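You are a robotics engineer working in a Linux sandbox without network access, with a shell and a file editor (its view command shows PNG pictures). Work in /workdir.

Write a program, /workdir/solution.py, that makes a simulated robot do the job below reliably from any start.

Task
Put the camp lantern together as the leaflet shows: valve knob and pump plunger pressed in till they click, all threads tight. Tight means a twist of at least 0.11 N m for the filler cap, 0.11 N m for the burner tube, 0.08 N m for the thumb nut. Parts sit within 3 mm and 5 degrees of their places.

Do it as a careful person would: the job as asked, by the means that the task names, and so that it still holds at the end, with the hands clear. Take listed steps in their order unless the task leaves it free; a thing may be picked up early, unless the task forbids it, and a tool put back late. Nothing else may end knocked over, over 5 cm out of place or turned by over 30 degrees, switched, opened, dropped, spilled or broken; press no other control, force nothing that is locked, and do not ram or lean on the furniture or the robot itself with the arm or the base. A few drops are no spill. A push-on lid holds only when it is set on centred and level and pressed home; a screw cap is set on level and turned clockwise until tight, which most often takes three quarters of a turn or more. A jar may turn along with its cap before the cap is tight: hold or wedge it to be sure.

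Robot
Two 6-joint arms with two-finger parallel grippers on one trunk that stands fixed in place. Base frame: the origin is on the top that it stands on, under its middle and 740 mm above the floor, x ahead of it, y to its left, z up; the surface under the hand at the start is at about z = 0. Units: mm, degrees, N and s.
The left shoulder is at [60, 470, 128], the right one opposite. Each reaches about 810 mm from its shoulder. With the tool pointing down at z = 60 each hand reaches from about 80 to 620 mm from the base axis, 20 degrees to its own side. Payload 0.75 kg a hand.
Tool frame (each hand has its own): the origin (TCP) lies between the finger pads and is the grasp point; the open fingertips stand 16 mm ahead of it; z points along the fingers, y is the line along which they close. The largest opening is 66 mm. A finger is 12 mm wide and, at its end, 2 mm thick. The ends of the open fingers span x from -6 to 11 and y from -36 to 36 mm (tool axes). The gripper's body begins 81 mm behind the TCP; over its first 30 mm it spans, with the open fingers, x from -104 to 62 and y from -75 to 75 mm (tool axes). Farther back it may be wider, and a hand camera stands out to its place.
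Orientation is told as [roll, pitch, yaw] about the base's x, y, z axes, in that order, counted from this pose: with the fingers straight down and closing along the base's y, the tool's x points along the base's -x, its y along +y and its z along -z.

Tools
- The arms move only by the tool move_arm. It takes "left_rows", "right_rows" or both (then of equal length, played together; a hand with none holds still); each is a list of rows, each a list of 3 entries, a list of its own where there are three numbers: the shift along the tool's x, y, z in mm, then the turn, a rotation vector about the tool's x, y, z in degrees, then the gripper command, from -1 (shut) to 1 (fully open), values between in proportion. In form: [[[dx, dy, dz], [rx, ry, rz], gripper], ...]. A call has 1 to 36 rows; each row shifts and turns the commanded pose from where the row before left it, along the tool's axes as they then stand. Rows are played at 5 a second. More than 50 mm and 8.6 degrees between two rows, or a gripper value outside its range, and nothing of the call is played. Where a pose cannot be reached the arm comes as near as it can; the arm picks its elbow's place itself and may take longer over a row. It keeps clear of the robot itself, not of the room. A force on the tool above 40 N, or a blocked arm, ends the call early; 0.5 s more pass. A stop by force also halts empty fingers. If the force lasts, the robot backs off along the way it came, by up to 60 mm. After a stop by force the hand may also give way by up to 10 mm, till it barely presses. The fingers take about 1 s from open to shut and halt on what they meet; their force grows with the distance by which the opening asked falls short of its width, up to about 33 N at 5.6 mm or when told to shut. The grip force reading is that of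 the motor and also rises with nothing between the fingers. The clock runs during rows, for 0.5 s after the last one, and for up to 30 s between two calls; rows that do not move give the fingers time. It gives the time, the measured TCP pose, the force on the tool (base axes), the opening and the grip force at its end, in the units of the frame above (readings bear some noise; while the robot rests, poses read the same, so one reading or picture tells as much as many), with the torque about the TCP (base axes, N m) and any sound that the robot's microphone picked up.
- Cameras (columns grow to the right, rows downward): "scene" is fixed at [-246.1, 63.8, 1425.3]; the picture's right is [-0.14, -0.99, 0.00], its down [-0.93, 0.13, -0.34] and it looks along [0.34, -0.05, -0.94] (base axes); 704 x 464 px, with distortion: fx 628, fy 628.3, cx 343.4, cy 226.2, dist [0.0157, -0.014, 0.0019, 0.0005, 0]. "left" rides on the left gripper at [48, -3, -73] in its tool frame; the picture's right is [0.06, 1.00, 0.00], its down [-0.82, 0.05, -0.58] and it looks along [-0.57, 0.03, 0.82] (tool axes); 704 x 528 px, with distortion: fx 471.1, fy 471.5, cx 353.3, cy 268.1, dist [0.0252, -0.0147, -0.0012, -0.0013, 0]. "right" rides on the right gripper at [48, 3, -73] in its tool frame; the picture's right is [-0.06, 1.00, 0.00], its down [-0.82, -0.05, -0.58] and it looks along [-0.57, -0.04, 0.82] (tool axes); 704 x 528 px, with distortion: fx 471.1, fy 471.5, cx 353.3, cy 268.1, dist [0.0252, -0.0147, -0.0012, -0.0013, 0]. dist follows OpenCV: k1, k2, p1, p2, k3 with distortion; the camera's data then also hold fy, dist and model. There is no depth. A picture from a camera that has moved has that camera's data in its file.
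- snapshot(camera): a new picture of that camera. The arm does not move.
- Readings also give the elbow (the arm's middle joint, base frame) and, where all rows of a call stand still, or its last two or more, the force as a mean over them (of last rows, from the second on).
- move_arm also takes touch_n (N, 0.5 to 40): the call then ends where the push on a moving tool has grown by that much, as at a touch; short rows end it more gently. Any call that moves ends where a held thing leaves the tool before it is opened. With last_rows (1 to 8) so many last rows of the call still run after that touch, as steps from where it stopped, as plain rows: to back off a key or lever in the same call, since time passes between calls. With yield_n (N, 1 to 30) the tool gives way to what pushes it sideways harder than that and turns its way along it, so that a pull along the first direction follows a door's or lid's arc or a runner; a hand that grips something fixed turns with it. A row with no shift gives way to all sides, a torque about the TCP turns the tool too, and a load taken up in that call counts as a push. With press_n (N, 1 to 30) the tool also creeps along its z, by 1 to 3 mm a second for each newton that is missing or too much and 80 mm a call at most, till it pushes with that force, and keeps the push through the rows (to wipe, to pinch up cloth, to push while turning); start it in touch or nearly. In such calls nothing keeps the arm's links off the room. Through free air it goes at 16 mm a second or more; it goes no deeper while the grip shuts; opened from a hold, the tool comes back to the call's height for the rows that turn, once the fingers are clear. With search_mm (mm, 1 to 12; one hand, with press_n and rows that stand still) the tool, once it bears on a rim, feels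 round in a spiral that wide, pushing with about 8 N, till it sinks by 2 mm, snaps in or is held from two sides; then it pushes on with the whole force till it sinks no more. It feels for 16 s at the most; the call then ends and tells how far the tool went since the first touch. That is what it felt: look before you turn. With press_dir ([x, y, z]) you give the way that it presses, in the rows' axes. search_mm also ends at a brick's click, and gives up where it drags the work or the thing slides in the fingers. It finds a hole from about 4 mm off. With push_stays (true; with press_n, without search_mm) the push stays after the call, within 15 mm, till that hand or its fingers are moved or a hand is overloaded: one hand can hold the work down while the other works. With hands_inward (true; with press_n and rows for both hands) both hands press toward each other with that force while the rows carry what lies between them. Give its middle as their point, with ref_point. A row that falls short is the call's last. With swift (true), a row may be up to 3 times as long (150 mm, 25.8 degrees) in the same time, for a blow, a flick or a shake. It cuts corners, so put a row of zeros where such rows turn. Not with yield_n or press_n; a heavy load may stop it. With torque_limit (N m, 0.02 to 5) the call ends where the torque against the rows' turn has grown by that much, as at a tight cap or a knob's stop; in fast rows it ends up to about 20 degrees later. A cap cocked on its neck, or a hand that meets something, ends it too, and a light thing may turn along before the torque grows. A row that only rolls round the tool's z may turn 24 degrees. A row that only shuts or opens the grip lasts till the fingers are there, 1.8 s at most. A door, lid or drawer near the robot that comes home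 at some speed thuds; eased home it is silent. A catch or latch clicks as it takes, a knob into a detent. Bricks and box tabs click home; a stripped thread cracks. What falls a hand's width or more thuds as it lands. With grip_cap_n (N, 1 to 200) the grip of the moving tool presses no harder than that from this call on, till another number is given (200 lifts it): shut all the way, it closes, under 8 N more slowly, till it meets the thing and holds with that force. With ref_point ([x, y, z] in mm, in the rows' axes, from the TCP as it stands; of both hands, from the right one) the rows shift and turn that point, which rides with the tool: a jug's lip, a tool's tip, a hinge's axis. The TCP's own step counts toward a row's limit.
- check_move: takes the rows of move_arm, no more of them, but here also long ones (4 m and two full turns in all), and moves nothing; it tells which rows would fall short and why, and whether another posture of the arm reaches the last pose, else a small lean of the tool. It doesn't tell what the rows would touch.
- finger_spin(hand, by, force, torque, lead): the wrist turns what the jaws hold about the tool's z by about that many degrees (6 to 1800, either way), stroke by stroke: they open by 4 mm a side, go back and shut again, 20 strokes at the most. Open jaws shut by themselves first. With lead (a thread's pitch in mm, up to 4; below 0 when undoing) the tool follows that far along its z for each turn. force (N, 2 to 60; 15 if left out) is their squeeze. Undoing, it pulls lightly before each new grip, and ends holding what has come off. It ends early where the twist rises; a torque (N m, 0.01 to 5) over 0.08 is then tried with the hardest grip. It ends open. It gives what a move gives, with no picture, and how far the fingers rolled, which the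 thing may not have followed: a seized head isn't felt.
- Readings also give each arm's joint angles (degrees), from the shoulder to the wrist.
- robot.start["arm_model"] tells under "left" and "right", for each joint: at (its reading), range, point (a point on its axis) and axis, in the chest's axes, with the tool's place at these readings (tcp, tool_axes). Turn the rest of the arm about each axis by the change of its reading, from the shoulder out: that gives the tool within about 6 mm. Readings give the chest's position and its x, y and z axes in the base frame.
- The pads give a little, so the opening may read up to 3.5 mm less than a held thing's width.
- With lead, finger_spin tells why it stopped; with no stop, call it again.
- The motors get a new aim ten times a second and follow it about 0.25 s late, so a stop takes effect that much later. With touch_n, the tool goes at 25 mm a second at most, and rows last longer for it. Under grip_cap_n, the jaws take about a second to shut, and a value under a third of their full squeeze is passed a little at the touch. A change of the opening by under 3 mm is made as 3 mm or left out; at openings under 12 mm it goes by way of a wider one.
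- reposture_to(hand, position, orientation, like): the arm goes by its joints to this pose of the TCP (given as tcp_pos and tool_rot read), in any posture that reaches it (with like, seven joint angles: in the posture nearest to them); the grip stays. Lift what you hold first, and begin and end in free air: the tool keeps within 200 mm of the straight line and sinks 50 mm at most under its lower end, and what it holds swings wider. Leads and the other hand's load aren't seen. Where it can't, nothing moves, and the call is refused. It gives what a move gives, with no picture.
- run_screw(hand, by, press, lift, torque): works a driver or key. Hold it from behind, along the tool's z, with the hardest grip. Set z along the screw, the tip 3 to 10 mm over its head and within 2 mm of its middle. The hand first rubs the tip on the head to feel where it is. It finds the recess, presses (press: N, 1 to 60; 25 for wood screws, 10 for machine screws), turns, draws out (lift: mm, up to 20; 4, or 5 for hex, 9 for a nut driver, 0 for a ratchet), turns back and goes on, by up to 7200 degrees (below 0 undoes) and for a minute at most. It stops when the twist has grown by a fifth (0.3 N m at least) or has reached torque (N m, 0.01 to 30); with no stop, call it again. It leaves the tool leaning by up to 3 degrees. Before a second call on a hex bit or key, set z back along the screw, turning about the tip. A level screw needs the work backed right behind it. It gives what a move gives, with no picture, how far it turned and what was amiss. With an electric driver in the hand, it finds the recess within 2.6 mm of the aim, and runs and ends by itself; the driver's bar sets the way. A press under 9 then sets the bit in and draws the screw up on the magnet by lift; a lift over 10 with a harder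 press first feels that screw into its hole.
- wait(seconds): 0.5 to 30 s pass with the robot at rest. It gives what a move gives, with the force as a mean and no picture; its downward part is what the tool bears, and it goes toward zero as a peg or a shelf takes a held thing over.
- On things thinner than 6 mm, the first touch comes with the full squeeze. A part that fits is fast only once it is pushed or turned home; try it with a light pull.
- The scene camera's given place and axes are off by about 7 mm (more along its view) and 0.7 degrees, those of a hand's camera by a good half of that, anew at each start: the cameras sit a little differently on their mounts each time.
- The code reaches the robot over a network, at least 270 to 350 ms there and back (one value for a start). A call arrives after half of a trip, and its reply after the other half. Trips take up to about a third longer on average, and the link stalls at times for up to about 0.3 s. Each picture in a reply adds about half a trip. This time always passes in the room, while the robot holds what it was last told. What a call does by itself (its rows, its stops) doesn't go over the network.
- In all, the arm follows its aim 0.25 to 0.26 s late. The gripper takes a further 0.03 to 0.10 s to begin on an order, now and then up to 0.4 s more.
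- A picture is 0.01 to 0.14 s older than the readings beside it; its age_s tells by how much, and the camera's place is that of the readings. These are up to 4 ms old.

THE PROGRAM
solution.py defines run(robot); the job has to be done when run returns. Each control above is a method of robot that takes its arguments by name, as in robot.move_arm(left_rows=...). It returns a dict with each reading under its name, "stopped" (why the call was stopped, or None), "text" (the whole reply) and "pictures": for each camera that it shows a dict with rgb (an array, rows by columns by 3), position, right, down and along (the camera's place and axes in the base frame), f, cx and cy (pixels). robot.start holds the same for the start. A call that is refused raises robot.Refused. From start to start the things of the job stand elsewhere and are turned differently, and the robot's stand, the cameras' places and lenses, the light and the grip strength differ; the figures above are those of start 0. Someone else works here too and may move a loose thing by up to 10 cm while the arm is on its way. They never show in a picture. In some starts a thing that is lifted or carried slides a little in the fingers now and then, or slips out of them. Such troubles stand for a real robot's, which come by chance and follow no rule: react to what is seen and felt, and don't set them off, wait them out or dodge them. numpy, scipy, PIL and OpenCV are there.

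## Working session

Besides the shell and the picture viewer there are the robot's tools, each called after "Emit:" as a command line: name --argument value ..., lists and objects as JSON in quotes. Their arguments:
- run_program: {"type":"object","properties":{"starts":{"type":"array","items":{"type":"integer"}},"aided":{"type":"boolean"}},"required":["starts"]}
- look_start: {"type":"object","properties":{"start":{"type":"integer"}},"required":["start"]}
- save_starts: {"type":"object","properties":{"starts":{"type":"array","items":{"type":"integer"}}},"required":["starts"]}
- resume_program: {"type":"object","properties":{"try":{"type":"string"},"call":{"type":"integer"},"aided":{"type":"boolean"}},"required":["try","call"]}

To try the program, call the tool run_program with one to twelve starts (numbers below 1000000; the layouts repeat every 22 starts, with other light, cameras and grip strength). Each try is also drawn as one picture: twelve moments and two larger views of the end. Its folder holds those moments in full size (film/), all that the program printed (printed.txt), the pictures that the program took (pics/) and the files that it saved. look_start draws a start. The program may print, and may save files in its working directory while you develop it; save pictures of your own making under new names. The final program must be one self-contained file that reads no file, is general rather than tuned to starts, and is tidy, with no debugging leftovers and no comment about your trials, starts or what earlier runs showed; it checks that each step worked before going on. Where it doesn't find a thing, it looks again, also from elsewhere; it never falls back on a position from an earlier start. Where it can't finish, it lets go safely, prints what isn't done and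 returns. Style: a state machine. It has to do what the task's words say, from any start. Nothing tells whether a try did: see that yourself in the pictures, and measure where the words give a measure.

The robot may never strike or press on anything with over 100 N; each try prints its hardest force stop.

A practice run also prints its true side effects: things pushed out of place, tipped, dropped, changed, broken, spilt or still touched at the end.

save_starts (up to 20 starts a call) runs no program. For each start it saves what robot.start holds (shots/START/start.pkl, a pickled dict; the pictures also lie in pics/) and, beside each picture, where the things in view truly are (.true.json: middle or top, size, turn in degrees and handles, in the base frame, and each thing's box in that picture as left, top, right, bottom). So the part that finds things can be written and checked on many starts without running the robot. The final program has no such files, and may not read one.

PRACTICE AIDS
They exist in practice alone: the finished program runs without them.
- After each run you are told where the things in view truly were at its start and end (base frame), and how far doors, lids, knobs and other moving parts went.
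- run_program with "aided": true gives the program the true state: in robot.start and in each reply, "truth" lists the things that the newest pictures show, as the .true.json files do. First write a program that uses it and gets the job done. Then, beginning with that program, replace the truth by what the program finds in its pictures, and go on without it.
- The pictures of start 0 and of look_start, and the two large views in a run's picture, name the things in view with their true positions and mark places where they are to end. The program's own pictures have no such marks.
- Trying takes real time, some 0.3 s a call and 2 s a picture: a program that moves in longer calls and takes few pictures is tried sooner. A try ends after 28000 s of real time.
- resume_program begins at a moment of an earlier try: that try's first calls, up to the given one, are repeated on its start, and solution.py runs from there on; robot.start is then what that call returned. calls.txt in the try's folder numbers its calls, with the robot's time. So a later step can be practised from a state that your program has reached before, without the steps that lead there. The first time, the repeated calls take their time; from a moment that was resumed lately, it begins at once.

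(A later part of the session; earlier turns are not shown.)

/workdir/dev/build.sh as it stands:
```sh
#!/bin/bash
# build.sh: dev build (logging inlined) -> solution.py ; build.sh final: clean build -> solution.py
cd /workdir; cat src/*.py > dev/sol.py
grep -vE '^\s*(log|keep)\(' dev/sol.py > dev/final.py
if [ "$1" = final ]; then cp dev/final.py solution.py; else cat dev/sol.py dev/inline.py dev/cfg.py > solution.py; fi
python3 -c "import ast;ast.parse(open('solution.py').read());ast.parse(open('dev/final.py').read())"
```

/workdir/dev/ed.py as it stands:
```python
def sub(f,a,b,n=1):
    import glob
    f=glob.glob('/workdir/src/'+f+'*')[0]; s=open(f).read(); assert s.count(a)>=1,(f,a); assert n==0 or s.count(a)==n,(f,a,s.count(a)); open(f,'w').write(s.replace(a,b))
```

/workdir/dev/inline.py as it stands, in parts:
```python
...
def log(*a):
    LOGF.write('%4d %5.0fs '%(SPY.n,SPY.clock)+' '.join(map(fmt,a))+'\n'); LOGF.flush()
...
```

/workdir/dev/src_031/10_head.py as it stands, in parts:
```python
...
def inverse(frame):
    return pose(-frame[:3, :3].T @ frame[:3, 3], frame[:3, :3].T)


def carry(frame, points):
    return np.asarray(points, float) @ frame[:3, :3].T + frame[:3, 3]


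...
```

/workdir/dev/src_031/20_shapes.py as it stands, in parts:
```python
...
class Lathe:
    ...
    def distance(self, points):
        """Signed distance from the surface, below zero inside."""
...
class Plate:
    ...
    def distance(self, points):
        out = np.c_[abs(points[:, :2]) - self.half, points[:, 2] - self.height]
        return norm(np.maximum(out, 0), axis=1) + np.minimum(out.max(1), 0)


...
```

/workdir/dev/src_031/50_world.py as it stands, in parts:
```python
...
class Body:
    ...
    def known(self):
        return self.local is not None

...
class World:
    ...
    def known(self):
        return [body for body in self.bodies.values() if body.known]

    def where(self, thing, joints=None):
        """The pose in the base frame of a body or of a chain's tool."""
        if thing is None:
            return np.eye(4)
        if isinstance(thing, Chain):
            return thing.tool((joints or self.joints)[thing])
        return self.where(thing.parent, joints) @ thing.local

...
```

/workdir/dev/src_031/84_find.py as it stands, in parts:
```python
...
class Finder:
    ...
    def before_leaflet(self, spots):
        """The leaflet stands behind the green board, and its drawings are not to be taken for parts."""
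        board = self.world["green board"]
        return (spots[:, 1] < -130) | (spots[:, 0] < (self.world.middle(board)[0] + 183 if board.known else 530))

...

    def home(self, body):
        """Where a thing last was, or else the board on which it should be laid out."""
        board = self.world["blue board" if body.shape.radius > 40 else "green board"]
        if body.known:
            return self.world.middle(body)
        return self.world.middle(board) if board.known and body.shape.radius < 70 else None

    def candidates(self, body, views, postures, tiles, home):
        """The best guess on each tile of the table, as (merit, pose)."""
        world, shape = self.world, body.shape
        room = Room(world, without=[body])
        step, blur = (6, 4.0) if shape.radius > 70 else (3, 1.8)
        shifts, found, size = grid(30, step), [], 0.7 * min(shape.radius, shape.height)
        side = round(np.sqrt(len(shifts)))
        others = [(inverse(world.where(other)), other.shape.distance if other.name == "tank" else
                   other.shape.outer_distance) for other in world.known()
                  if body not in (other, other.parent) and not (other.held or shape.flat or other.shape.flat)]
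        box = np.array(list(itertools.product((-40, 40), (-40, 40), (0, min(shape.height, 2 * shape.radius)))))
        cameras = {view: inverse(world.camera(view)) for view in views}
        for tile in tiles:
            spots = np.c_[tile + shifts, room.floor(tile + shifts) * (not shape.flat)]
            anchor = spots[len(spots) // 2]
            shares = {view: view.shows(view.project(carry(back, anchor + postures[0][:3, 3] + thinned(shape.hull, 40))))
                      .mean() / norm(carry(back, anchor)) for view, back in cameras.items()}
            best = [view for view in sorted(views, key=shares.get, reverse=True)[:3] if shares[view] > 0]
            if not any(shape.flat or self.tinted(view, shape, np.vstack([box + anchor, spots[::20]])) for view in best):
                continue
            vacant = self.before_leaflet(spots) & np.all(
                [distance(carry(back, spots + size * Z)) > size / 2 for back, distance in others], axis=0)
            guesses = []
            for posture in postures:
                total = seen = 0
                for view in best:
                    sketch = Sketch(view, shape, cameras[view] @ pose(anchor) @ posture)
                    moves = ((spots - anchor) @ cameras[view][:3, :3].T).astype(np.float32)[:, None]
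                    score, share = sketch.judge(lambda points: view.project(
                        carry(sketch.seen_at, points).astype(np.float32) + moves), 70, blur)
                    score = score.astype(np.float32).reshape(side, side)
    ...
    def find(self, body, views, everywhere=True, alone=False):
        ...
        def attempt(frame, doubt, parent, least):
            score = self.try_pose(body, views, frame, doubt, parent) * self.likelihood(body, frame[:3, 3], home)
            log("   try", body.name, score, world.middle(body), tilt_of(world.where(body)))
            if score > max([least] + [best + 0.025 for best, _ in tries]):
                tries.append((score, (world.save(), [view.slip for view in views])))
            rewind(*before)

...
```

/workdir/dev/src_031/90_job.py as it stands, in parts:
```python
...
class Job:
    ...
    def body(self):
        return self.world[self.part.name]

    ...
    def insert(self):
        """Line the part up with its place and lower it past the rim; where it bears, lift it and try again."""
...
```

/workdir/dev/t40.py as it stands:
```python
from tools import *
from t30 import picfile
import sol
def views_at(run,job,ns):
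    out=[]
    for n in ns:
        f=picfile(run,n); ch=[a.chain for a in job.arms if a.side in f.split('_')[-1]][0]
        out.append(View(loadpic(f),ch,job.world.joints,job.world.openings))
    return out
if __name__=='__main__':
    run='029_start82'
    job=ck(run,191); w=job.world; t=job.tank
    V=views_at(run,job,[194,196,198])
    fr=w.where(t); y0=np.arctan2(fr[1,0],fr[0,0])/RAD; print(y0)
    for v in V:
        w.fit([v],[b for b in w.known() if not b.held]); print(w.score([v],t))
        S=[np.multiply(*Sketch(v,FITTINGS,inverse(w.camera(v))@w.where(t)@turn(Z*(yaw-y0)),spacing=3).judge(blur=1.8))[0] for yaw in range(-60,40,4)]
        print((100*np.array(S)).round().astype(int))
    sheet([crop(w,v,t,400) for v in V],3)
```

```bash
cd /workdir; grep -n "try\|search" runs/031_start109/log.txt | head -90; ls runs | tail -50 | tr '\n' ' '
```

```text
22:  36    58s    try tank 0.74 [396.1 11.7 70.0] 0.01
23:  36    58s    try green board 0.74 [340.9 255.5 3.0] 0.00
24:  36    58s    try blue board 0.69 [345.4 -263.5 3.0] 0.00
25:  36    58s    try lantern hood 0.77 [275.8 -192.8 19.1] 0.09
26:  36    58s    try burner pan 0.81 [273.8 -341.2 14.0] 0.24
27:  36    58s    try globe guard 0.75 [433.1 -356.1 53.6] 0.11
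28:  36    58s    try burner tube 0.76 [407.0 185.5 70.9] 0.02
29:  36    58s    try plunger stand 0.86 [407.6 255.5 14.8] 0.27
30:  36    58s    try valve knob 0.89 [344.2 220.8 16.5] 0.38
31:  36    58s    try filler cap 0.74 [223.3 249.0 12.4] 11.15
32:  36    58s    try filler cap 0.71 [222.8 249.1 14.0] 8.35
33:  36    58s    try filler cap 0.75 [222.7 249.1 14.3] 15.98
34:  36    58s    try filler cap 0.53 [252.2 168.1 15.4] 0.24
35:  36    58s    try steel collar 0.71 [456.5 304.7 20.5] 1.74
36:  36    58s    try steel collar 0.71 [452.1 302.3 28.4] 0.22
37:  36    58s    try steel collar 0.55 [456.6 303.9 23.6] 9.21
38:  36    58s    try thumb nut 0.65 [252.9 166.2 18.8] 0.49
39:  36    58s    try mesh mantle 0.82 [353.1 150.1 28.8] 0.40
40:  36    58s    try mesh mantle 0.82 [353.0 150.2 29.3] 0.46
41:  36    58s    try mesh mantle 0.62 [352.8 152.6 29.4] 12.50
42:  36    58s    try pump plunger 0.35 [393.5 235.5 15.5] 84.68
43:  36    58s    try pump plunger 0.33 [393.9 235.2 15.0] 80.12
44:  36    58s    try pump plunger 0.20 [529.7 376.7 9.9] 86.48
45:  36    58s    try pump plunger 0.14 [527.2 376.1 12.8] 93.79
46:  36    58s    try pump plunger 0.23 [363.3 244.4 43.4] 0.72
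47:  36    58s    try pump plunger 0.09 [362.6 244.6 43.5] 179.60
48:  36    58s    try lantern globe 0.50 [276.1 -338.9 55.5] 2.63
49:  36    58s    try lantern globe 0.50 [428.7 -194.7 56.4] 0.16
50:  36    58s    try lantern globe 0.30 [267.6 -340.7 48.0] 95.56
51:  36    58s    try lantern globe 0.33 [265.2 -342.9 42.5] 98.18
52:  36    58s    try lantern globe 0.35 [149.2 -208.2 43.7] 90.09
53:  36    58s    try lantern globe 0.35 [149.0 -210.2 41.7] 90.16
54:  36    58s    try lantern globe 0.23 [385.7 -493.4 46.5] 89.12
55:  36    58s    try lantern globe 0.20 [385.5 -489.3 57.2] 88.95
80:  64   140s    try lantern globe 0.32 [269.9 -359.2 55.6] 1.62
81:  64   140s    try lantern globe 0.36 [254.1 -365.9 51.0] 88.50
82:  64   140s    try lantern globe 0.35 [253.6 -366.1 53.7] 88.48
83:  64   140s    try lantern globe 0.21 [366.7 -357.0 48.0] 93.44
84:  64   140s    try lantern globe 0.17 [372.7 -356.4 28.2] 93.57
85:  64   140s    try lantern globe 0.25 [244.4 -371.7 48.7] 90.57
86:  64   140s    try lantern globe 0.25 [244.5 -371.1 43.8] 91.25
87:  64   140s search lantern globe 4 True [433.0, -198.0] z[6.0, 106.0] y4.0 t0
107:  99   201s    try pump plunger 0.51 [393.6 236.6 15.3] 87.25
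108:  99   201s    try pump plunger 0.52 [394.2 236.7 13.8] 86.55
109:  99   201s    try pump plunger 0.18 [364.6 244.7 43.4] 0.35
110:  99   201s    try pump plunger 0.11 [363.5 243.2 43.4] 178.63
111:  99   201s search pump plunger 17 True [397.0, 232.0] z[2.0, 29.0] y166.0 t86
255: 277   541s    try steel collar 0.80 [452.1 301.8 26.8] 0.34
256: 277   541s    try steel collar 0.79 [452.1 301.9 27.3] 0.29
257: 277   541s    try steel collar 0.61 [451.2 301.4 26.7] 10.41
258: 277   541s search steel collar 4 True [454.0, 297.0] z[6.0, 48.0] y-47.0 t0
273: 292   570s    try filler cap 0.89 [195.1 312.4 9.6] 0.35
274: 292   570s search filler cap 4 True [197.0, 307.0] z[0.0, 19.0] y38.0 t0
023_start45 023_start46 023_start48 023_start51 023_start56 023_start57 023_start65 024_start45 024_start46 024_start48 024_start53 024_start56 024_start57 024_start61 024_start64 024_start65 025_start53 026_start45 026_start46 026_start48 026_start53 026_start54 026_start56 026_start57 026_start61 026_start64 026_start65 027_start53 028_start53 029_start66 029_start69 029_start71 029_start72 029_start73 029_start74 029_start77 029_start80 029_start82 029_start84 030_start69 031_start103 031_start107 031_start109 031_start69 031_start73 031_start74 031_start89 031_start90 031_start92 031_start93 
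```

```bash
cd /workdir/dev; cat t45.py; export OMP_NUM_THREADS=1; python t45.py; python t45.py 029
```

```text
from t40 import *
import re
for f in sorted(glob.glob('/workdir/runs/029_*/log.txt')+glob.glob('/workdir/runs/031_*/log.txt')+glob.glob('/workdir/runs/03[2-9]_*/log.txt')):
    run=f.split('/')[-2]; L=open(f).read().split('\n')
    if len(sys.argv)>1 and not run.startswith(sys.argv[1]): continue
    for i,l in enumerate(L):
        if '== leave globe guard' in l:
            n=int(l.split()[0]); job=ck(run,n); w=job.world; a=job.arm; b=job.body
            c=next((x for x in L[i:] if ' checked ' in x),None)
            off=np.array(re.search(r'\[(.*?)\]',c).group(1).split(),float)
            out=unit((a.tool[:3,3]-w.middle(b))*[1,1,0]); tan=np.cross(Z,out); R=np.array([out,tan])
            o=job.offset(); tz=w.where(b)[:3,2]
            print(run,'out',out[:2],'tool x.tan %.1f z.tan %.2f'%(a.tool[:3,0]@tan,a.tool[:3,2]@tan),'before',R@o[:3],'h %.1f'%o[2],'tilt',R@tz/RAD,'after',R@off[:3])
029_start71 out [-0.99  0.11] tool x.tan 1.0 z.tan -0.27 before [-0.06  0.85] h 20.0 tilt [-1.85  1.34] after [ 1.77 -1.52]
029_start72 out [-0.94  0.34] tool x.tan 1.0 z.tan -0.27 before [-0.26  0.3 ] h 15.9 tilt [-1.95  0.95] after [ 0.36 -0.4 ]
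029_start77 out [-0.84  0.54] tool x.tan 1.0 z.tan -0.28 before [0.11 1.21] h 16.5 tilt [-1.64  1.55] after [1.01 0.65]
029_start80 out [-1.   -0.04] tool x.tan 1.0 z.tan -0.25 before [-0.11 -0.61] h 20.2 tilt [-0.1  -0.43] after [ 2.16 -1.09]
029_start82 out [-0.98  0.21] tool x.tan 1.0 z.tan -0.27 before [ 0.72 -0.45] h 18.8 tilt [-0.31  0.36] after [ 2.05 -0.48]
029_start84 out [-1.   -0.07] tool x.tan 1.0 z.tan -0.25 before [1.62 0.15] h 17.2 tilt [-0.64 -0.31] after [1.95 0.77]
031_start103 out [-0.95  0.31] tool x.tan 1.0 z.tan -0.25 before [-0.7  -0.49] h 18.4 tilt [-0.1  -0.31] after [-2.4  0.6]
031_start107 out [-0.97  0.26] tool x.tan 1.0 z.tan -0.24 before [0.38 0.38] h 16.4 tilt [-0.26 -1.  ] after [2.02 0.96]
031_start69 out [-0.94  0.35] tool x.tan 1.0 z.tan -0.21 before [0.81 0.92] h 16.5 tilt [-0.51 -0.3 ] after [1.53 0.47]
031_start73 out [-0.98  0.18] tool x.tan 1.0 z.tan -0.25 before [-0.43 -0.89] h 18.0 tilt [-0.03 -0.18] after [-0.76 -1.97]
031_start74 out [-1.  0.] tool x.tan 1.0 z.tan -0.26 before [ 0.91 -0.32] h 18.1 tilt [ 0.05 -0.14] after [ 1.2 -0.5]
031_start89 out [-0.6 -0.8] tool x.tan 1.0 z.tan -0.00 before [ 0.5  -0.39] h 17.0 tilt [-0.43  0.04] after [2.12 0.33]
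031_start90 out [-0.97  0.25] tool x.tan 1.0 z.tan -0.25 before [-0.28 -0.42] h 16.0 tilt [-0.09 -0.67] after [2.45 0.53]
031_start92 out [-1.   -0.03] tool x.tan 1.0 z.tan -0.25 before [ 0.73 -0.64] h 19.2 tilt [-0.22 -0.78] after [ 1.59 -0.35]
031_start92 out [-0.98 -0.18] tool x.tan 1.0 z.tan -0.22 before [-0.45 -0.37] h 21.8 tilt [-0.47 -0.54] after [ 1.83 -1.14]
031_start93 out [-1.    0.09] tool x.tan 1.0 z.tan -0.25 before [ 0.01 -0.07] h 18.0 tilt [-0.08 -0.56] after [1.61 1.15]
029_start71 out [-0.99  0.11] tool x.tan 1.0 z.tan -0.27 before [-0.06  0.85] h 20.0 tilt [-1.85  1.34] after [ 1.77 -1.52]
029_start72 out [-0.94  0.34] tool x.tan 1.0 z.tan -0.27 before [-0.26  0.3 ] h 15.9 tilt [-1.95  0.95] after [ 0.36 -0.4 ]
029_start77 out [-0.84  0.54] tool x.tan 1.0 z.tan -0.28 before [0.11 1.21] h 16.5 tilt [-1.64  1.55] after [1.01 0.65]
029_start80 out [-1.   -0.04] tool x.tan 1.0 z.tan -0.25 before [-0.11 -0.61] h 20.2 tilt [-0.1  -0.43] after [ 2.16 -1.09]
029_start82 out [-0.98  0.21] tool x.tan 1.0 z.tan -0.27 before [ 0.72 -0.45] h 18.8 tilt [-0.31  0.36] after [ 2.05 -0.48]
029_start84 out [-1.   -0.07] tool x.tan 1.0 z.tan -0.25 before [1.62 0.15] h 17.2 tilt [-0.64 -0.31] after [1.95 0.77]
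```

```bash
cd /workdir; cat src/50_world.py
```

```text
# ------------------------------------------------------------------ world model

class Body:
    """A thing whose pose is estimated: on the table, in a hand (a Chain) or on another Body."""

    def __init__(self, name, slot):
        self.name, self.shape, self.slot = name, SHAPES[name], slot
        self.parent = self.local = None

    @property
    def known(self):
        return self.local is not None

    @property
    def held(self):
        return isinstance(self.parent, Chain)


class World:
    """An iterated Kalman filter over the arms' errors and the poses of all things."""

    SLIP = np.array([0.25, 0.25, 0.25, 0.04, 0.04, 0.04])   # a camera's error in one view

    def __init__(self, chains):
        self.slots = {chain: slice(16 * i, 16 * i + 16) for i, chain in enumerate(chains)}
        first = 16 * len(chains)
        self.bodies = {name: Body(name, slice(first + 6 * i, first + 6 * i + 6))
                       for i, name in enumerate(SHAPES)}
        self.size = first + 6 * len(SHAPES)
        self.cov = np.diag(np.r_[np.tile(Chain.DOUBT, len(chains)), np.ones(6 * len(SHAPES))] ** 2)
        self.joints, self.openings = {}, {}
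        self.pegs = np.zeros((0, 3))        # points on what stays behind when a part is lifted off it

    def __getitem__(self, name):
        return self.bodies[name]

    def known(self):
        return [body for body in self.bodies.values() if body.known]

    def where(self, thing, joints=None):
        """The pose in the base frame of a body or of a chain's tool."""
        if thing is None:
            return np.eye(4)
        if isinstance(thing, Chain):
            return thing.tool((joints or self.joints)[thing])
        return self.where(thing.parent, joints) @ thing.local

    def riding_on(self, base):
        return [body for body in self.known() if body.parent is base]

    def middle(self, body):
        return carry(self.where(body), body.shape.middle)

    def slopes(self, thing, joints):
        """How a thing moves, in the base frame, with each unknown."""
        if isinstance(thing, Body):
            out = self.slopes(thing.parent, joints)
            out[:, thing.slot] = adjoint(self.where(thing, joints) @ pose(thing.shape.middle))
            return out
        out = np.zeros((6, self.size))
        if thing is not None:
            out[:, self.slots[thing]] = thing.tool_slopes(joints[thing])
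        return out

    def put(self, body, frame, doubt, parent=None):
        """Start a body anew at a pose in the base frame; doubt is told along the base's axes."""
        body.parent, body.local = parent, inverse(self.where(parent)) @ frame
        self.cov[body.slot, :] = self.cov[:, body.slot] = 0
        self.loosen(body, doubt)

    def loosen(self, body, doubt):
        back = adjoint(pose(rot=self.where(body)[:3, :3].T))
        self.cov[body.slot, body.slot] += back @ np.diag(np.square(doubt) + 1e-6) @ back.T

    def forget(self):
        """Keep the estimates but drop the certainty, so that the same views can be used anew."""
        own = np.diag(self.cov).copy()
        for slot in self.slots.values():
            own[slot] = Chain.DOUBT ** 2
        first = 16 * len(self.slots)
        own[first:] = np.where(own[first:] > 0.01, 25, own[first:])
        self.cov = np.diag(own)

    def drift(self, chain):
        self.cov[self.slots[chain], self.slots[chain]] += np.diag(Chain.DRIFT ** 2)

    def save(self):
        return ({chain: chain.errors for chain in self.slots},
                {body: (body.parent, body.local) for body in self.bodies.values()}, self.cov.copy())

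    def restore(self, saved, change=None):
        errors, places, cov = saved
        change = np.zeros(self.size) if change is None else change
        for chain, slot in self.slots.items():
            chain.errors = errors[chain] + change[slot]
        for body, (body.parent, body.local) in places.items():
            if body.known:
                middle = body.shape.middle
                body.local = body.local @ pose(middle) @ motion(change[body.slot]) @ pose(-middle)
        self.cov = cov.copy()

    def camera(self, view):
        return self.where(view.chain, view.joints) @ view.chain.mount @ motion(view.slip)

    def seen_at(self, view, body):
        return inverse(self.camera(view)) @ self.where(body, view.joints)

    def seen_slopes(self, view, body):
        """How a body, or with None the fingers, moves in a view's frame with each unknown."""
        out = np.zeros((6, self.size))
        if body is not None:
            apart = self.slopes(body, view.joints) - self.slopes(view.chain, view.joints)
            out = adjoint(inverse(self.camera(view))) @ apart
        first = self.slots[view.chain].start
        out[:, first:first + 6] -= np.eye(6)
        return out

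    def screens(self, view, shape, seen_at, but=None):
        """The known things that may hide part of a shape in a view."""
        target, found = carry(seen_at, shape.middle), []
        for body in self.known():
            if body is but or body.shape.clear or body.shape.flat:
                continue
            other = self.seen_at(view, body)
            middle = carry(other, body.shape.middle)
            sizes = [np.arcsin(min(1, s.bound / norm(at))) / RAD
                     for s, at in ((shape, target), (body.shape, middle))]
            if angle_between(target, middle) < sum(sizes):
                found.append((body.shape, other))
        for chain, opening in view.openings.items():
            other = inverse(self.camera(view)) @ self.where(chain, view.joints)
            if chain is not view.chain and norm(other[:3, 3] - target) < 200 + shape.bound:
                found.append((Hand(opening), other))
        return found

    def sketch(self, view, body):
        """The body as it should look in a view, or None where too little of it is in sight."""
        seen_at = self.seen_at(view, body)
        if not in_front(view, body.shape, seen_at):
            return None
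        sketch = Sketch(view, body.shape, seen_at, self.screens(view, body.shape, seen_at, body))
        sketch.share = view.shows(sketch.pixels).sum() / len(Sketch(view, body.shape, seen_at).pixels)
        return sketch if view.shows(sketch.pixels).sum() >= 15 and sketch.share > 0.15 else None

    def score(self, views, body):
        """How well the views bear out a body's pose, and how much of it they show in all."""
        sketches = [sketch for sketch in (self.sketch(view, body) for view in views) if sketch]
        seen = sum(sketch.share for sketch in sketches)
        return sum(sketch.judge()[0][0] * sketch.share for sketch in sketches) / (seen + 1e-6), seen

    def joint_score(self, views, bodies):
        scores, seen = np.transpose([self.score(views, body) for body in bodies])
        return scores @ seen / (seen.sum() + 1e-6), seen.sum()

    def pixel_doubt(self, view, body):
        middle = carry(self.seen_at(view, body), body.shape.middle)
        moves = pixel_slopes(view, np.tile(middle, (2, 1)), np.eye(2)) @ self.seen_slopes(view, body)
        return np.sqrt(np.linalg.eigvalsh(moves @ self.cov @ moves.T)[-1])

    def match_body(self, view, body, reach, search):
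        sketch = self.sketch(view, body)
        if sketch is None:
            return None
        shift = 0
        if search:
            shift = sketch.best_shift(min(3 * self.pixel_doubt(view, body) + 3, 80))
        keep = view.shows(sketch.pixels + shift)
        return matched(view, body, sketch.points[keep], (sketch.pixels + shift)[keep],
                       sketch.normals[keep], reach)

    def match_fingers(self, view, reach):
        points, pixels, normals = view.finger_outline()
        keep = ((pixels > 4) & (pixels < view.size - 5)).all(1)
        return matched(view, None, points[keep], pixels[keep], normals[keep], reach)

    def find_fingers(self, views):
        """Learn where a camera sits on its hand from the dark outline of the fingers."""
        view, chain = views[0], views[0].chain
        light = np.log(np.max([each.image.mean(2) for each in views], axis=0) + 20).ravel()
        for span, step, gap in ((14, 1.4, 7), (1.5, 0.3, 2.5)):
            points, _, normals = view.finger_outline()
            shifts = np.array(list(itertools.product(np.arange(-span, span + 0.01, step), repeat=3)))
            pixels = view.project(carry(inverse(chain.mount), points[::2]) - shifts[:, None])
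            outside, inside = (light[view.index(pixels + sign * gap * normals[::2])] for sign in (1, -1))
            best = np.minimum(outside - inside, 0.6).sum(1).argmax()
            chain.errors = chain.errors + np.r_[shifts[best], np.zeros(13)]
        self.fit(views, [None], (5, 3, 2, 2), search=False)
        for view in views:
            view.mask_fingers()

    def fit(self, views, bodies, reaches=(6, 4, 2.5, 2), search=True):
        """Update all estimates from the edges of some bodies (None: the fingers) in some views."""
        saved = self.save()
        prior = np.diag(np.r_[np.zeros(self.size), np.tile(self.SLIP ** -2, len(views))])
        prior[:self.size, :self.size] = np.linalg.inv(self.cov)
        change = np.r_[np.zeros(self.size), np.concatenate([view.slip for view in views])]
        information = prior
        for reach in reaches:
            matches = [self.match_body(view, body, reach, search) if body else
                       self.match_fingers(view, reach) for view in views for body in bodies]
            for softness in ((30, 8, 3, 1.5) if search else (2, 1)):
                information, pull = prior.copy(), prior @ change
                for match in filter(None, matches):
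                    slopes = np.zeros((6, len(change)))
                    slopes[:, :self.size] = self.seen_slopes(match.view, match.body)
                    if match.body and match.body.parent is not match.view.chain:
                        first = self.size + 6 * views.index(match.view)
                        slopes[:, first:first + 6] = -np.eye(6)
                    seen_at = (self.seen_at(match.view, match.body) if match.body else
                               inverse(match.view.chain.mount))
                    weight, force = match.equations(seen_at, softness * max(0.6, reach / 4))
                    information += slopes.T @ weight @ slopes
                    pull += slopes.T @ force
                change = change - np.linalg.solve(information, pull)
                self.restore(saved, change)
                for view, slip in zip(views, change[self.size:].reshape(-1, 6)):
                    view.slip = slip
            search = False
        cov = np.linalg.inv(information)[:self.size, :self.size]
        self.cov = (cov + cov.T) / 2


@dataclass
class Match:
    """Points of a body's edges and the picture's edges that they belong to."""
    view: View
    body: Body
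    points: np.ndarray
    targets: np.ndarray
    normals: np.ndarray
    weights: np.ndarray

    def equations(self, seen_at, softness):
        points = carry(seen_at, self.points)
        misses = ((self.view.project(points) - self.targets) * self.normals).sum(1)
        weights = self.weights / (1 + (misses / softness) ** 2) ** 2
        weights *= 3 * min(1, 60 / len(points))     # neighbours err together
        slopes = pixel_slopes(self.view, points, self.normals)
        return slopes.T @ (slopes * weights[:, None]), slopes.T @ (weights * misses)


def matched(view, body, points, pixels, normals, reach):
    if len(points) < 10:
        return None
    shifts, weights = view.find_edges(pixels, normals, reach)
    return Match(view, body, points, pixels + normals * shifts[:, None], normals, weights)


def pixel_slopes(view, points, normals):
    """How far pixels move along their normals with a small motion told in the camera's frame."""
    along = np.c_[normals, -(normals * points[:, :2]).sum(1) / points[:, 2]] * view.focal[0] / points[:, 2:]
    return np.c_[along, np.cross(points, along) * RAD]


def in_front(view, shape, seen_at, extra=0.0):
    middle = carry(seen_at, shape.middle)
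    margin = (shape.bound + extra) * view.focal[0] / max(middle[2], 1)
    return middle[2] > 30 and (abs(view.project(middle) - view.size / 2) < view.size / 2 + margin).all()
```

```bash
cd /workdir/dev; cat > /tmp/e.py <<'EOF'
import sys; sys.path.insert(0,'/workdir/dev')
from ed import sub
# 1. crowded
sub('84', '''    def home(self, body):''', '''    def neighbours(self, body):
        """For each thing that takes up room from a loose one, how far points are from it."""
        def measure(other):
            back, shape = inverse(self.world.where(other)), other.shape
            return lambda points: (shape.distance if other.name == "tank" else shape.outer_distance)(carry(back, points))
        return [measure(other) for other in self.world.known()
                if body not in (other, other.parent) and not (other.held or body.shape.flat or other.shape.flat)]

    def crowded(self, body):
        """Whether a loose thing would stand in another."""
        hull = carry(self.world.where(body), body.shape.hull)
        return body.parent is None and any(distance(hull).min() < -4 for distance in self.neighbours(body))

    def home(self, body):''')
sub('84', '''        others = [(inverse(world.where(other)), other.shape.distance if other.name == "tank" else
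                   other.shape.outer_distance) for other in world.known()
                  if body not in (other, other.parent) and not (other.held or shape.flat or other.shape.flat)]
''', '''        others = self.neighbours(body)
''')
sub('84', '''            vacant = self.before_leaflet(spots) & np.all(
                [distance(carry(back, spots + size * Z)) > size / 2 for back, distance in others], axis=0)
''', '''            vacant = self.before_leaflet(spots) & np.all(
                [distance(spots + size * Z) > size / 2 for distance in others], axis=0)
''')
sub('84', '''            log("   try", body.name, score,''', '''            score *= 0.7 if self.crowded(body) else 1
            log("   try", body.name, score, self.crowded(body),''')
EOF
python /tmp/e.py; ./build.sh; export OMP_NUM_THREADS=1; (python t10.py -v '031_start109' > /tmp/a.txt 2>&1 &  python t10.py '031_start103' '031_start107' '031_start69' > /tmp/b.txt 2>&1; wait); grep "True\|globe\|shift\|Err" /tmp/a.txt; cat /tmp/b.txt
```

```text
13s    try globe guard 0.76 False [ 435.12 -357.61   53.57] 0.21
42s    try lantern globe 0.35 True [ 278.27 -340.34   55.6 ] 2.58
42s    try lantern globe 0.50 False [ 430.82 -196.17   56.4 ] 0.10
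50s    try lantern globe 0.37 False [ 150.61 -198.82   44.46] 90.10
50s    try lantern globe 0.37 False [ 150.89 -199.01   48.04] 90.05
50s    try lantern globe 0.26 False [ 153.45 -269.24   44.27] 90.17
50s    try lantern globe 0.25 False [ 153.24 -270.93   42.47] 90.54
51s    try lantern globe 0.21 True [ 269.15 -342.23   47.94] 96.26
51s    try lantern globe 0.25 True [ 265.52 -343.33   47.73] 99.56
54s {'tank': '0.73', 'lunger': '0.43', 'e knob': '0.86', 'er cap': '0.72', 'collar': '0.63', 'er pan': '0.80', 'r tube': '0.74', 'mantle': '0.82', ' globe': '0.55', ' guard': '0.70', 'n hood': '0.76', 'mb nut': '0.64', ' stand': '0.83', ' board': '0.88'}
31_start109 54s shift [-1.09  3.1 ] tank:0.73(yaw 0.0) plun:0.43 knob:0.86 cap:0.72 coll:0.63(OFF [ 6.  3. -7.]) pan:0.80 tube:0.74 mant:0.82 glob:0.55 guar:0.70(OFF [-2. -1.  0.]) hood:0.76 nut:0.64 stan:0.83 boar:0.89 boar:0.88
31_start103 46s shift [-3.98  2.11] tank:0.78(yaw 0.4) plun:0.62 knob:0.87 cap:0.79 coll:0.84 pan:0.78(OFF [ 5. -2.  1.]) tube:0.78 mant:0.60 glob:0.58(OFF [ 3. -0.  1.]) guar:0.66(OFF [5. 0. 0.]) hood:0.75(OFF [ 3. -2. -0.]) nut:0.68 stan:0.84 boar:0.94 boar:0.89(OFF [ 4. -1.  0.])
31_start107 39s shift [ 2.01 -6.32] tank:0.76(yaw 0.2) plun:0.54 knob:0.88 cap:0.78 coll:0.87 pan:0.76 tube:0.77 mant:0.88 glob:0.55 guar:0.70 hood:0.75 nut:0.70 stan:0.81 boar:0.93 boar:0.88
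031_start69 38s shift [-1.59 -0.47] tank:0.74(yaw 0.4) plun:0.59 knob:0.86 cap:0.81 coll:0.85 pan:0.76 tube:0.75 mant:0.80 glob:0.56 guar:0.76 hood:0.75 nut:0.73 stan:0.62 boar:0.93 boar:0.84
```

```bash
cd /workdir; cat src/60_room.py src/70_arm.py
```

```text
# -------------------------------------------------------------------- free space

# The hand behind its fingers, as boxes (low corner, high corner) in the tool's frame.
HAND_BOXES = np.array([[(-30, -76, -112), (30, 76, -77)],        # rail
                       [(-42, -42, -235), (42, 42, -100)],       # motor and wrist
                       [(-120, -38, -160), (-30, 38, -102)],     # large camera
                       [(30, -16, -106), (62, 16, -72)]])        # small camera
FOREARM_RADIUS = 42.0
HAND_CORNERS = np.array([corner for box in HAND_BOXES for corner in itertools.product(*box.T)], float)


def finger_section(behind):
    """A finger's half width and its thickness at some distance behind its tip."""
    return np.minimum(6.5 + 0.32 * behind, 29), np.minimum(2.5 + 0.37 * behind, 24)


def hand_distance(points, opening):
    """A lower bound on the distance from the hand, for points told in the tool's frame."""
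    x, y, z = np.ascontiguousarray(points.T)
    outward, behind = abs(y) - opening / 2, 16 - z
    wide, thick = finger_section(behind)
    gaps = np.maximum.reduce([-outward, -behind, behind - 100, outward - thick, abs(x - 1) - wide])
    for middle, half in zip(HAND_BOXES.mean(1), np.ptp(HAND_BOXES, axis=1) / 2):
        gaps = np.minimum(gaps, np.maximum.reduce([abs(at - m) - h for at, m, h in zip((x, y, z), middle, half)]))
    return gaps


def hand_corners(opening):
    fingers = [(x, sign * (opening / 2 + y), z) for sign in (-1, 1)
               for x, y, z in ((-6, 1, 16), (9, 1, 16), (-27, 24, -50), (29, 24, -50))]
    return np.vstack([fingers, HAND_CORNERS])


def hand_skin(opening):
    """Points spread over the hand, in the tool's frame."""
    fingers = [(1 + x * wide, sign * (opening / 2 + y * thick), 16 - behind)
               for behind in range(0, 95, 5) for wide, thick in [finger_section(behind)]
               for x in (-1, 0, 1) for y in (0, 1) for sign in (-1, 1)]
    boxes = [list(itertools.product(*(np.linspace(a, b, 2 + int((b - a) / 25)) for a, b in box.T)))
             for box in HAND_BOXES]
    return np.vstack([fingers, *boxes])


@dataclass
class Hand:
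    """A hand as something that blocks the other hand's view."""
    opening: float

    def hides(self, eye, points):
        rays = points[:, None] + unit(eye - points)[:, None] * np.geomspace(1, 200, 28)[:, None]
        return (hand_distance(rays.reshape(-1, 3), self.opening).reshape(len(points), 28) < 0.5).any(1)


class Room:
    """What a hand has to keep clear of, as the world model has it now."""

    AMPLE = 25.0

    def __init__(self, world, close_to=(), without=(), extra=np.zeros((0, 3))):
        standing = [body for body in world.known() if not body.held and body not in without]
        clouds = [np.c_[carry(world.where(body), body.shape.hull),
                        np.full(len(body.shape.hull), 0 if body in close_to else 3)]
                  for body in standing if not body.shape.flat]
        extra = np.vstack([extra, world.pegs])
        cloud = np.vstack([np.c_[extra, np.full(len(extra), 2)], *clouds])
        cloud = cloud[np.argsort(cloud[:, 2])]
        self.cloud, self.heights, self.margins = cloud[:, :3].copy(), cloud[:, 2].copy(), cloud[:, 3]
        self.boards = [(inverse(world.where(body)), body.shape) for body in standing if body.shape.flat]
        self.tank = world.middle(world["tank"])[:2] if world["tank"] in standing else np.full(2, np.inf)
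        self.posts = np.array([(0, 0)] + [chain.shoulder[:2] for chain in world.slots])
        # The leaflet leans back from behind the green board and the parts that lie round it.
        behind = [world.middle(body)[0] + (170 if body.shape.flat else 18)
                  for body in world.known() if not body.held and world.middle(body)[1] > -60]
        self.leaflet_foot = max(behind + [450])

    def floor(self, spots):
        """The height of what a thing would stand on at each of some spots."""
        return np.max([70.0 * (norm(spots - self.tank, axis=1) < 69)] + [
            shape.height * (shape.rim_distance(carry(back, np.c_[spots, np.zeros(len(spots))])) < 0)
            for back, shape in self.boards], axis=0)

    def leeway(self, spots):
        """How far spots on the table are from any thing, and from any board's edge."""
        edges = [abs(shape.rim_distance(carry(back, np.c_[spots, np.zeros(len(spots))]))) for back, shape in self.boards]
        return cKDTree(self.cloud[:, :2]).query(spots)[0], np.min([np.full(len(spots), np.inf), *edges], axis=0)

    def furniture_distance(self, points):
        x, y, z = points.T
        leaflet = np.max([(self.leaflet_foot - x) * 0.94 + z * 0.34, -130 - y, z - 290], axis=0)
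        posts = norm(points[:, None, :2] - self.posts, axis=2) - (100, 75, 75)
        boards = [shape.distance(carry(back, points)).min() for back, shape in self.boards
                  if z.min() < shape.height + self.AMPLE]
        return min(z.min(), leaflet.min(), posts.min(), y.min() + 610, self.AMPLE, *boards)

    def forearm_distance(self, elbow, wrist):
        lowest = min(elbow[2], wrist[2]) - FOREARM_RADIUS - self.AMPLE
        points, bone = self.cloud[np.searchsorted(self.heights, lowest):] - elbow, wrist - elbow
        shares = np.clip(points @ bone / (bone @ bone), 0, 1)
        return norm(points - shares[:, None] * bone, axis=1).min(initial=np.inf) - FOREARM_RADIUS

    def clearance(self, chain, tool, opening, held=None):
        """How far an arm with its hand at a pose, and what it holds, is from touching anything."""
        corners = hand_corners(opening)
        if held is not None:
            corners = np.vstack([corners, carry(held.local, thinned(held.shape.hull, 80))])
        corners = carry(tool, corners)
        low, high = corners.min(0) - self.AMPLE, corners.max(0) + self.AMPLE
        first = np.searchsorted(self.heights, low[2])
        x, y, _ = self.cloud[first:].T
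        near = first + np.flatnonzero((x > low[0]) & (x < high[0]) & (y > low[1]) & (y < high[1]))
        gap = min(self.furniture_distance(corners), self.forearm_distance(*chain.forearm(tool)))
        if len(near):
            points = carry(inverse(tool), self.cloud[near])
            gap = min(gap, (hand_distance(points, opening) - self.margins[near]).min())
            if held is not None:
                gap = min(gap, held.shape.outer_distance(carry(inverse(held.local), points)).min())
        return gap


# -------------------------------------------------------------------------- arms

class Trouble(Exception):
    """Something did not go as planned; the job lets go safely, looks again and retries."""


class Arm:
    """Moves one arm to true poses and takes its pictures."""

    OPEN = 66.0
    # How far a joint's command has to lead its reading before friction lets it move down or up.
    SLACK = np.array([[-0.25, -2.1, -0.8, -0.25, -0.25, -0.3], [0.25, -0.25, 0.1, 0.25, 0.35, 0.3]])
    SHOULDER = np.eye(6)[1]
    RELUCTANCE = np.array([1.5, 5, 2, 1, 1, 0.2])      # fine moves spare the joints with much slack

    def __init__(self, robot, world, chain):
        self.robot, self.world, self.chain, self.side = robot, world, chain, chain.side
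        self.world.joints[chain] = chain.solve(read_pose(robot.start, self.side))
        self.aim = self.joints + self.SLACK.mean(0)
        self.asked = self.world.openings[chain] = self.OPEN
        self.twist, self.drag, self.dice = 0.0, [0.05], np.random.default_rng(0)
        self.squeeze, self.other, self.heard, self.touching = 200, None, [], False
        own = np.sign(chain.shoulder[1])
        self.park = chain.solve(hand_pose([250, own * 370, 290], yaw=-own * 30, pitch=-15))

    @property
    def joints(self):
        return self.world.joints[self.chain]

    @property
    def opening(self):
        return self.world.openings[self.chain]

    @property
    def lead(self):
        return self.aim - self.joints

    @property
    def roll(self):
        """The last joint's angle, counted clockwise as seen from behind the hand."""
        return self.joints[5] * self.chain.signs[5]

    @property
    def tool(self):
        return self.world.where(self.chain)

    @property
    def held(self):
        return next(iter(self.world.riding_on(self.chain)), None)

    @property
    def clicked(self):
        return any(re.search("snap|click", sound) for sound in self.heard)

    @property
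    def net_twist(self):
        """The twist about the tool's z beyond the wrist's own friction."""
        return self.twist - np.median(self.drag)

    def order(self, control, **arguments):
        """Call one of the robot's controls and take in its readings."""
        try:
            reply = getattr(self.robot, control)(**arguments)
        except self.robot.Refused as refusal:
            raise Trouble(f"the robot refused a call: {refusal}") from refusal
        self.world.joints = {chain: chain.solve(read_pose(reply, chain.side), stretch=True)
                             for chain in self.world.slots}
        self.world.openings = {chain: reply[chain.side + "_gripper_width"] for chain in self.world.slots}
        self.twist = read_pose(reply, self.side)[:3, 2] @ -np.array(reply[self.side + "_ft_torque"])
        self.heard += re.findall(r"heard: (.*)", reply["text"])
        if "commanded pose is now the measured one" in reply["text"]:
            self.aim = self.joints
        return reply

    def play(self, steps, **options):
        """Play rows that are given as steps along the tool's axes, with the present grip."""
        grip = float(np.clip(self.asked / 33 - 1, -1, 1))
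        rows = [[step[:3].tolist(), step[3:].tolist(), grip] for step in steps]
        return self.order("move_arm", **{self.side + "_rows": rows}, grip_cap_n=self.squeeze, **options)

    def rest(self, rows, **options):
        return self.play([np.zeros(6)] * rows, **options)

    def command(self, aims, rest=0):
        """Take the motors' command through some joint angles."""
        for first in range(0, len(aims), 32):
            before, some = self.joints, aims[first:first + 32]
            poses = [self.chain.links(aim)[0] for aim in [self.aim, *some]]
            steps = [step_of(inverse(a) @ b) for a, b in zip(poses, poses[1:])]
            self.aim = some[-1]
            reply = self.play(steps + [np.zeros(6)] * rest * (first + 32 >= len(aims)))
            if reply["stopped"] or abs(self.lead).max() > 7:
                self.aim, self.touching = self.joints + np.clip(self.lead, *self.SLACK), False
                raise Trouble(f"the {self.side} arm fell short: {reply['stopped'] or 'out of reach'}")
            if not self.touching:
                # The command cannot be read, but a joint that has just moved far trails it by a known lead.
                moved, last = self.joints - before, some[-1] - some[-min(4, len(some))]
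                sliding = (abs(moved) > 2) & (moved * last > 0) & (abs(last) > 0.5)
                self.aim = self.joints + np.where(sliding, np.where(moved > 0, self.SLACK[1], self.SLACK[0]),
                                                  np.clip(self.lead, *self.SLACK))

    def follow(self, waypoints, speed=1.0, rest=0):
        """Go through joint waypoints, easing in and out, and ahead of friction."""
        corners = np.array([self.joints, *waypoints])
        marks = np.linspace(0, len(waypoints), 8 * len(waypoints) + 1)
        fine = along(np.arange(len(corners)), corners, marks)
        poses = [self.chain.links(joints)[0] for joints in fine]
        steps = np.array([step_of(inverse(a) @ b) for a, b in zip(poses, poses[1:])])
        effort = np.r_[0, np.cumsum(np.maximum(norm(steps[:, :3], axis=1) / 36,
                                               norm(steps[:, 3:], axis=1) / 7) + 1e-6)] / speed
        pace = [min(1, 0.35 * k, 0.35 * (count + 1 - k))
                for count in [int(np.ceil(effort[-1])) + 2] for k in range(1, count + 1)]
        path = along(effort, fine, np.cumsum(pace) / sum(pace) * effort[-1])
        aims, lead = [], self.lead
        for change, joints in zip(np.diff([self.joints, *path], axis=0), path):
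            lead = np.clip(lead + np.clip(4 * np.ptp(self.SLACK, axis=0) * change, -0.8, 0.8), *self.SLACK)
            aims.append(joints + lead)
        self.command(aims, rest)
        self.world.drift(self.chain)

    def joints_for(self, tool):
        joints = self.chain.joints_for(tool, margin=1.5)
        if joints is None:
            raise Trouble(f"the {self.side} arm cannot reach a pose")
        return joints

    def slide(self, tool, speed=0.5, rest=1):
        """Move the tool along a straight line."""
        start = self.tool
        step = step_of(inverse(start) @ tool)
        count = 1 + int(norm(step[:3]) / 15)
        self.follow([self.joints_for(start @ motion(step * k / count)) for k in range(1, count + 1)],
                    speed, rest)

    def point_slopes(self, point):
        """How a point that rides with the tool moves and turns with each joint."""
        return adjoint(pose(-point)) @ self.chain.tool_slopes(self.joints)[:, 6:12]

    def settle(self, tool, point=(0, 0, 0), within=0.8, tries=8):
        """Nudge the joints through their slack till a point of the tool is in place."""
        weights = np.array([2, 2, 0.7, 2, 2, 0.7]) * ([1, 1, 0, 1, 1, 1] if self.touching else 1)
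        for _ in range(tries):
            here = carry(self.tool, point)
            miss = np.r_[carry(tool, point) - here, step_of(tool @ inverse(self.tool))[3:]]
            if (norm(miss[:2]) < within and abs(miss[2]) < 1 + 2 * within
                    and norm(miss[3:] * [1, 1, 0.5]) < 0.5 + within):
                return
            slopes = self.point_slopes(here) * weights[:, None]
            short = np.linalg.solve(slopes.T @ slopes + np.diag(self.RELUCTANCE ** 2), slopes.T @ (miss * weights))
            slack = np.where(short > 0, self.SLACK[1], self.SLACK[0]) - self.lead
            step = 0.9 * short + 0.55 * slack * ramp(abs(short), 0.02, 0.14) * (not self.touching)
            self.command([self.aim + step / 2, self.aim + step])

    def over(self, tool, height):
        """The pose from which the shoulder alone sinks by some height to a given pose."""
        reach = norm((tool[:3, 3] - self.chain.shoulder)[:2])
        return self.chain.tool(self.joints_for(tool) - self.SHOULDER * height / reach / RAD)

    def sink(self, tool, point=(0, 0, 0)):
        """Lower a point of the tool to its place, or till it bears on something.

        The shoulder takes it down in steps that keep the push small, and the wrist steers.
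        """
        stalls = 0
        if not self.touching:
            self.command([self.aim + self.SHOULDER * max(0, self.SLACK[1, 1] - self.lead[1] - 0.2)])
            self.touching, stalls = True, -3
        while stalls < 3:
            here = carry(self.tool, point)
            miss = carry(tool, point) - here
            if miss[2] > -0.7:
                return
            slopes = self.point_slopes(here)
            step = self.SHOULDER * -2.2 / slopes[2, 1]
            wrist = slopes[:2, 3:5]
            step[3:5] = np.linalg.solve(wrist.T @ wrist + np.eye(2), wrist.T @ (0.6 * miss[:2]))
            self.command([self.aim + step / 2, self.aim + step])
            stalls = stalls + 1 if here[2] - carry(self.tool, point)[2] < 0.7 else 0
            log("      sink", carry(self.tool, point) - carry(tool, point), stalls)

    def route(self, goal, room):
        """Joint waypoints to a goal: raised at the shoulder to stay clear, or else by some detour."""
        @functools.cache
        def gap(*joints):
            return room.clearance(self.chain, self.chain.tool(np.array(joints)), self.opening, self.held)

        def clear(care, *way):
            """Whether a way has room, of which less is asked near its tight ends."""
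            return all(gap(*joints) > min(20 * care, *(gap(*end) - 3 + care * (2 + 0.6 * apart(joints, end))
                                                       for end in (self.joints, goal)))
                       for a, b in zip(way, way[1:]) for joints in np.linspace(b, a, 2 + int(apart(a, b) / 2)))

        def raised(joints, by):
            return joints - self.SHOULDER * min(by, joints[1] - self.chain.low[1] - 2)

        arcs = [[raised(self.joints, up), raised(goal, down), goal]
                for up, down in sorted(itertools.product((0, 5, 11, 19, 30), repeat=2), key=sum)]
        for cares, effort in (((1, 0.7), 150), ((0.45,), 300), ((0.15,), 900)):
            way = next((arc for care in cares for arc in arcs if clear(care, self.joints, *arc)), None)
            way = way or self.detour(goal, functools.partial(clear, cares[-1]), effort)
            log("route", self.side, cares, way and len(way), any(way is arc for arc in arcs))
            if way:
                return way
        raise Trouble(f"no clear way for the {self.side} arm")

    def detour(self, goal, clear, effort):
        """Waypoints found by growing two random trees of clear ways together, or None."""
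        low = np.maximum(np.minimum(self.joints, goal) - [12, 35, 20, 25, 25, 45], self.chain.low + 2)
        high = np.minimum(np.maximum(self.joints, goal) + [12, 3, 25, 25, 25, 45], self.chain.high - 1)
        trees = [[self.joints]], [[goal]]

        def grow(tree, toward, most):
            way = min(tree, key=lambda way: apart(way[-1], toward))
            step = way[-1] + (toward - way[-1]) * min(1, most / apart(way[-1], toward))
            if clear(way[-1], step):
                tree.append(way + [step])
            return tree[-1][-1] is step

        for own, other in [trees, trees[::-1]] * effort:
            if grow(own, self.dice.uniform(low, high), 7) and grow(other, own[-1][-1], np.inf):
                ahead, way = trees[0][-1][1:] + trees[1][-1][-2::-1], [self.joints]
                while ahead:
                    farthest = next((k for k in range(len(ahead) - 1, 0, -1) if clear(way[-1], ahead[k])), 0)
                    way, ahead = way + [ahead[farthest]], ahead[farthest + 1:]
                return way[1:]
        return None

    def skin(self, tool=None, opening=None):
        """Points spread over the hand and the forearm, as they are or at another pose."""
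        tool = self.tool if tool is None else tool
        elbow, wrist = self.chain.forearm(tool)
        sleeve = [(FOREARM_RADIUS * np.cos(angle), FOREARM_RADIUS * np.sin(angle), along_it)
                  for angle in circle(FOREARM_RADIUS, 30) for along_it in np.linspace(0, self.chain.fore, 11)]
        return np.vstack([carry(tool, hand_skin(self.opening if opening is None else opening)),
                          carry(pose(elbow) @ swing(Z, wrist - elbow), sleeve)])

    def heading_to(self, spot):
        x, y, _ = spot - self.chain.shoulder
        return np.arctan2(y, x) / RAD

    def travel(self, goal, rest=1):
        if abs(goal - self.joints).max() > 2.5:
            room = Room(self.world, extra=self.other.skin())
            self.follow(self.route(goal, room), 0.7 if self.held else 1.0, rest)

    def withdraw(self, shift, speed=0.5):
        """Move straight by a shift, or by as much of it as is in reach."""
        goals = (pose(shift * share) @ self.tool for share in np.linspace(1, 0.1, 10))
        goal = next((goal for goal in goals if self.chain.joints_for(goal, margin=2) is not None), None)
        if goal is not None:
            self.slide(goal, speed)

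    def lift(self, height):
        """Rise straight, and once more where a load has kept the soft arm down."""
        goal = self.tool[2, 3] + height
        self.withdraw(Z * height, 0.4)
        if goal - self.tool[2, 3] > 6:
            self.withdraw(Z * (goal - self.tool[2, 3]), 0.4)

    def haul(self, tool):
        """Draw something heavy over the table in short stretches, as far toward a pose as it goes."""
        stalls = 0
        while stalls < 3:
            before, step = self.tool, step_of(inverse(self.tool) @ tool)
            length = norm(step * [1, 1, 1, 2, 2, 2])
            if length < 6:
                return
            with contextlib.suppress(Trouble):      # the joints' friction alone can set off the force stop
                self.slide(before @ motion(step * min(1, 25 / length)), 0.15, rest=0)
            stalls += norm(step_of(inverse(self.tool) @ tool) * [1, 1, 1, 2, 2, 2]) > length - 2
            log("haul", step_of(inverse(self.tool) @ tool), stalls)

    def set_fingers(self, opening, squeeze=200):
        self.asked, self.squeeze = opening, squeeze
        self.rest(3)

    def press(self, force, seconds=1.6, roll=0.0, **options):
        """Creep straight down till the push has grown to force, rolling the wrist meanwhile."""
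        links, rows = self.chain.links, round(5 * seconds)
        lower = self.joints_for(pose(-Z * 5) @ self.tool) - self.joints
        down = Z if roll else unit((inverse(links(self.aim)[0]) @ links(self.aim + lower)[0])[:3, 3])
        self.aim, self.touching = None, True
        reply = self.play([np.r_[0, 0, 0, 0, 0, roll / rows]] * rows, press_n=force, press_dir=down.tolist(),
                          **options)
        if self.aim is None:
            self.aim = self.joints + self.SLACK.mean(0) + [0, 0.9, 0, 0, 0, 0] + lower * force / 3.5
        return reply

    def ease(self):
        """Take back the push that stays after bearing on something."""
        if self.touching:
            self.command([self.joints + self.SLACK.mean(0)])
        self.touching = False

    def roll_to(self, angle):
        by = (angle - self.roll) * self.chain.signs[5]
        count = 1 + int(abs(by) / 22)
        self.command([self.aim + np.r_[np.zeros(5), by * k / count] for k in range(1, count + 1)])
        self.drag.append(abs(self.twist))

    def look(self):
        reply = self.robot.snapshot(camera=self.side)
        self.heard += re.findall(r"heard: (.*)", reply["text"])
        return View(reply["pictures"][self.side], self.chain, self.world.joints, self.world.openings)


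def apart(a, b):
    """How far two postures are from each other, in degrees weighted by how much they move the hand."""
    return norm((a - b) * [1, 1, 1, 0.5, 0.5, 0.3]) + 1e-9


def along(marks, rows, wanted):
    """Rows interpolated at other marks."""
    return np.array([np.interp(wanted, marks, column) for column in rows.T]).T
```

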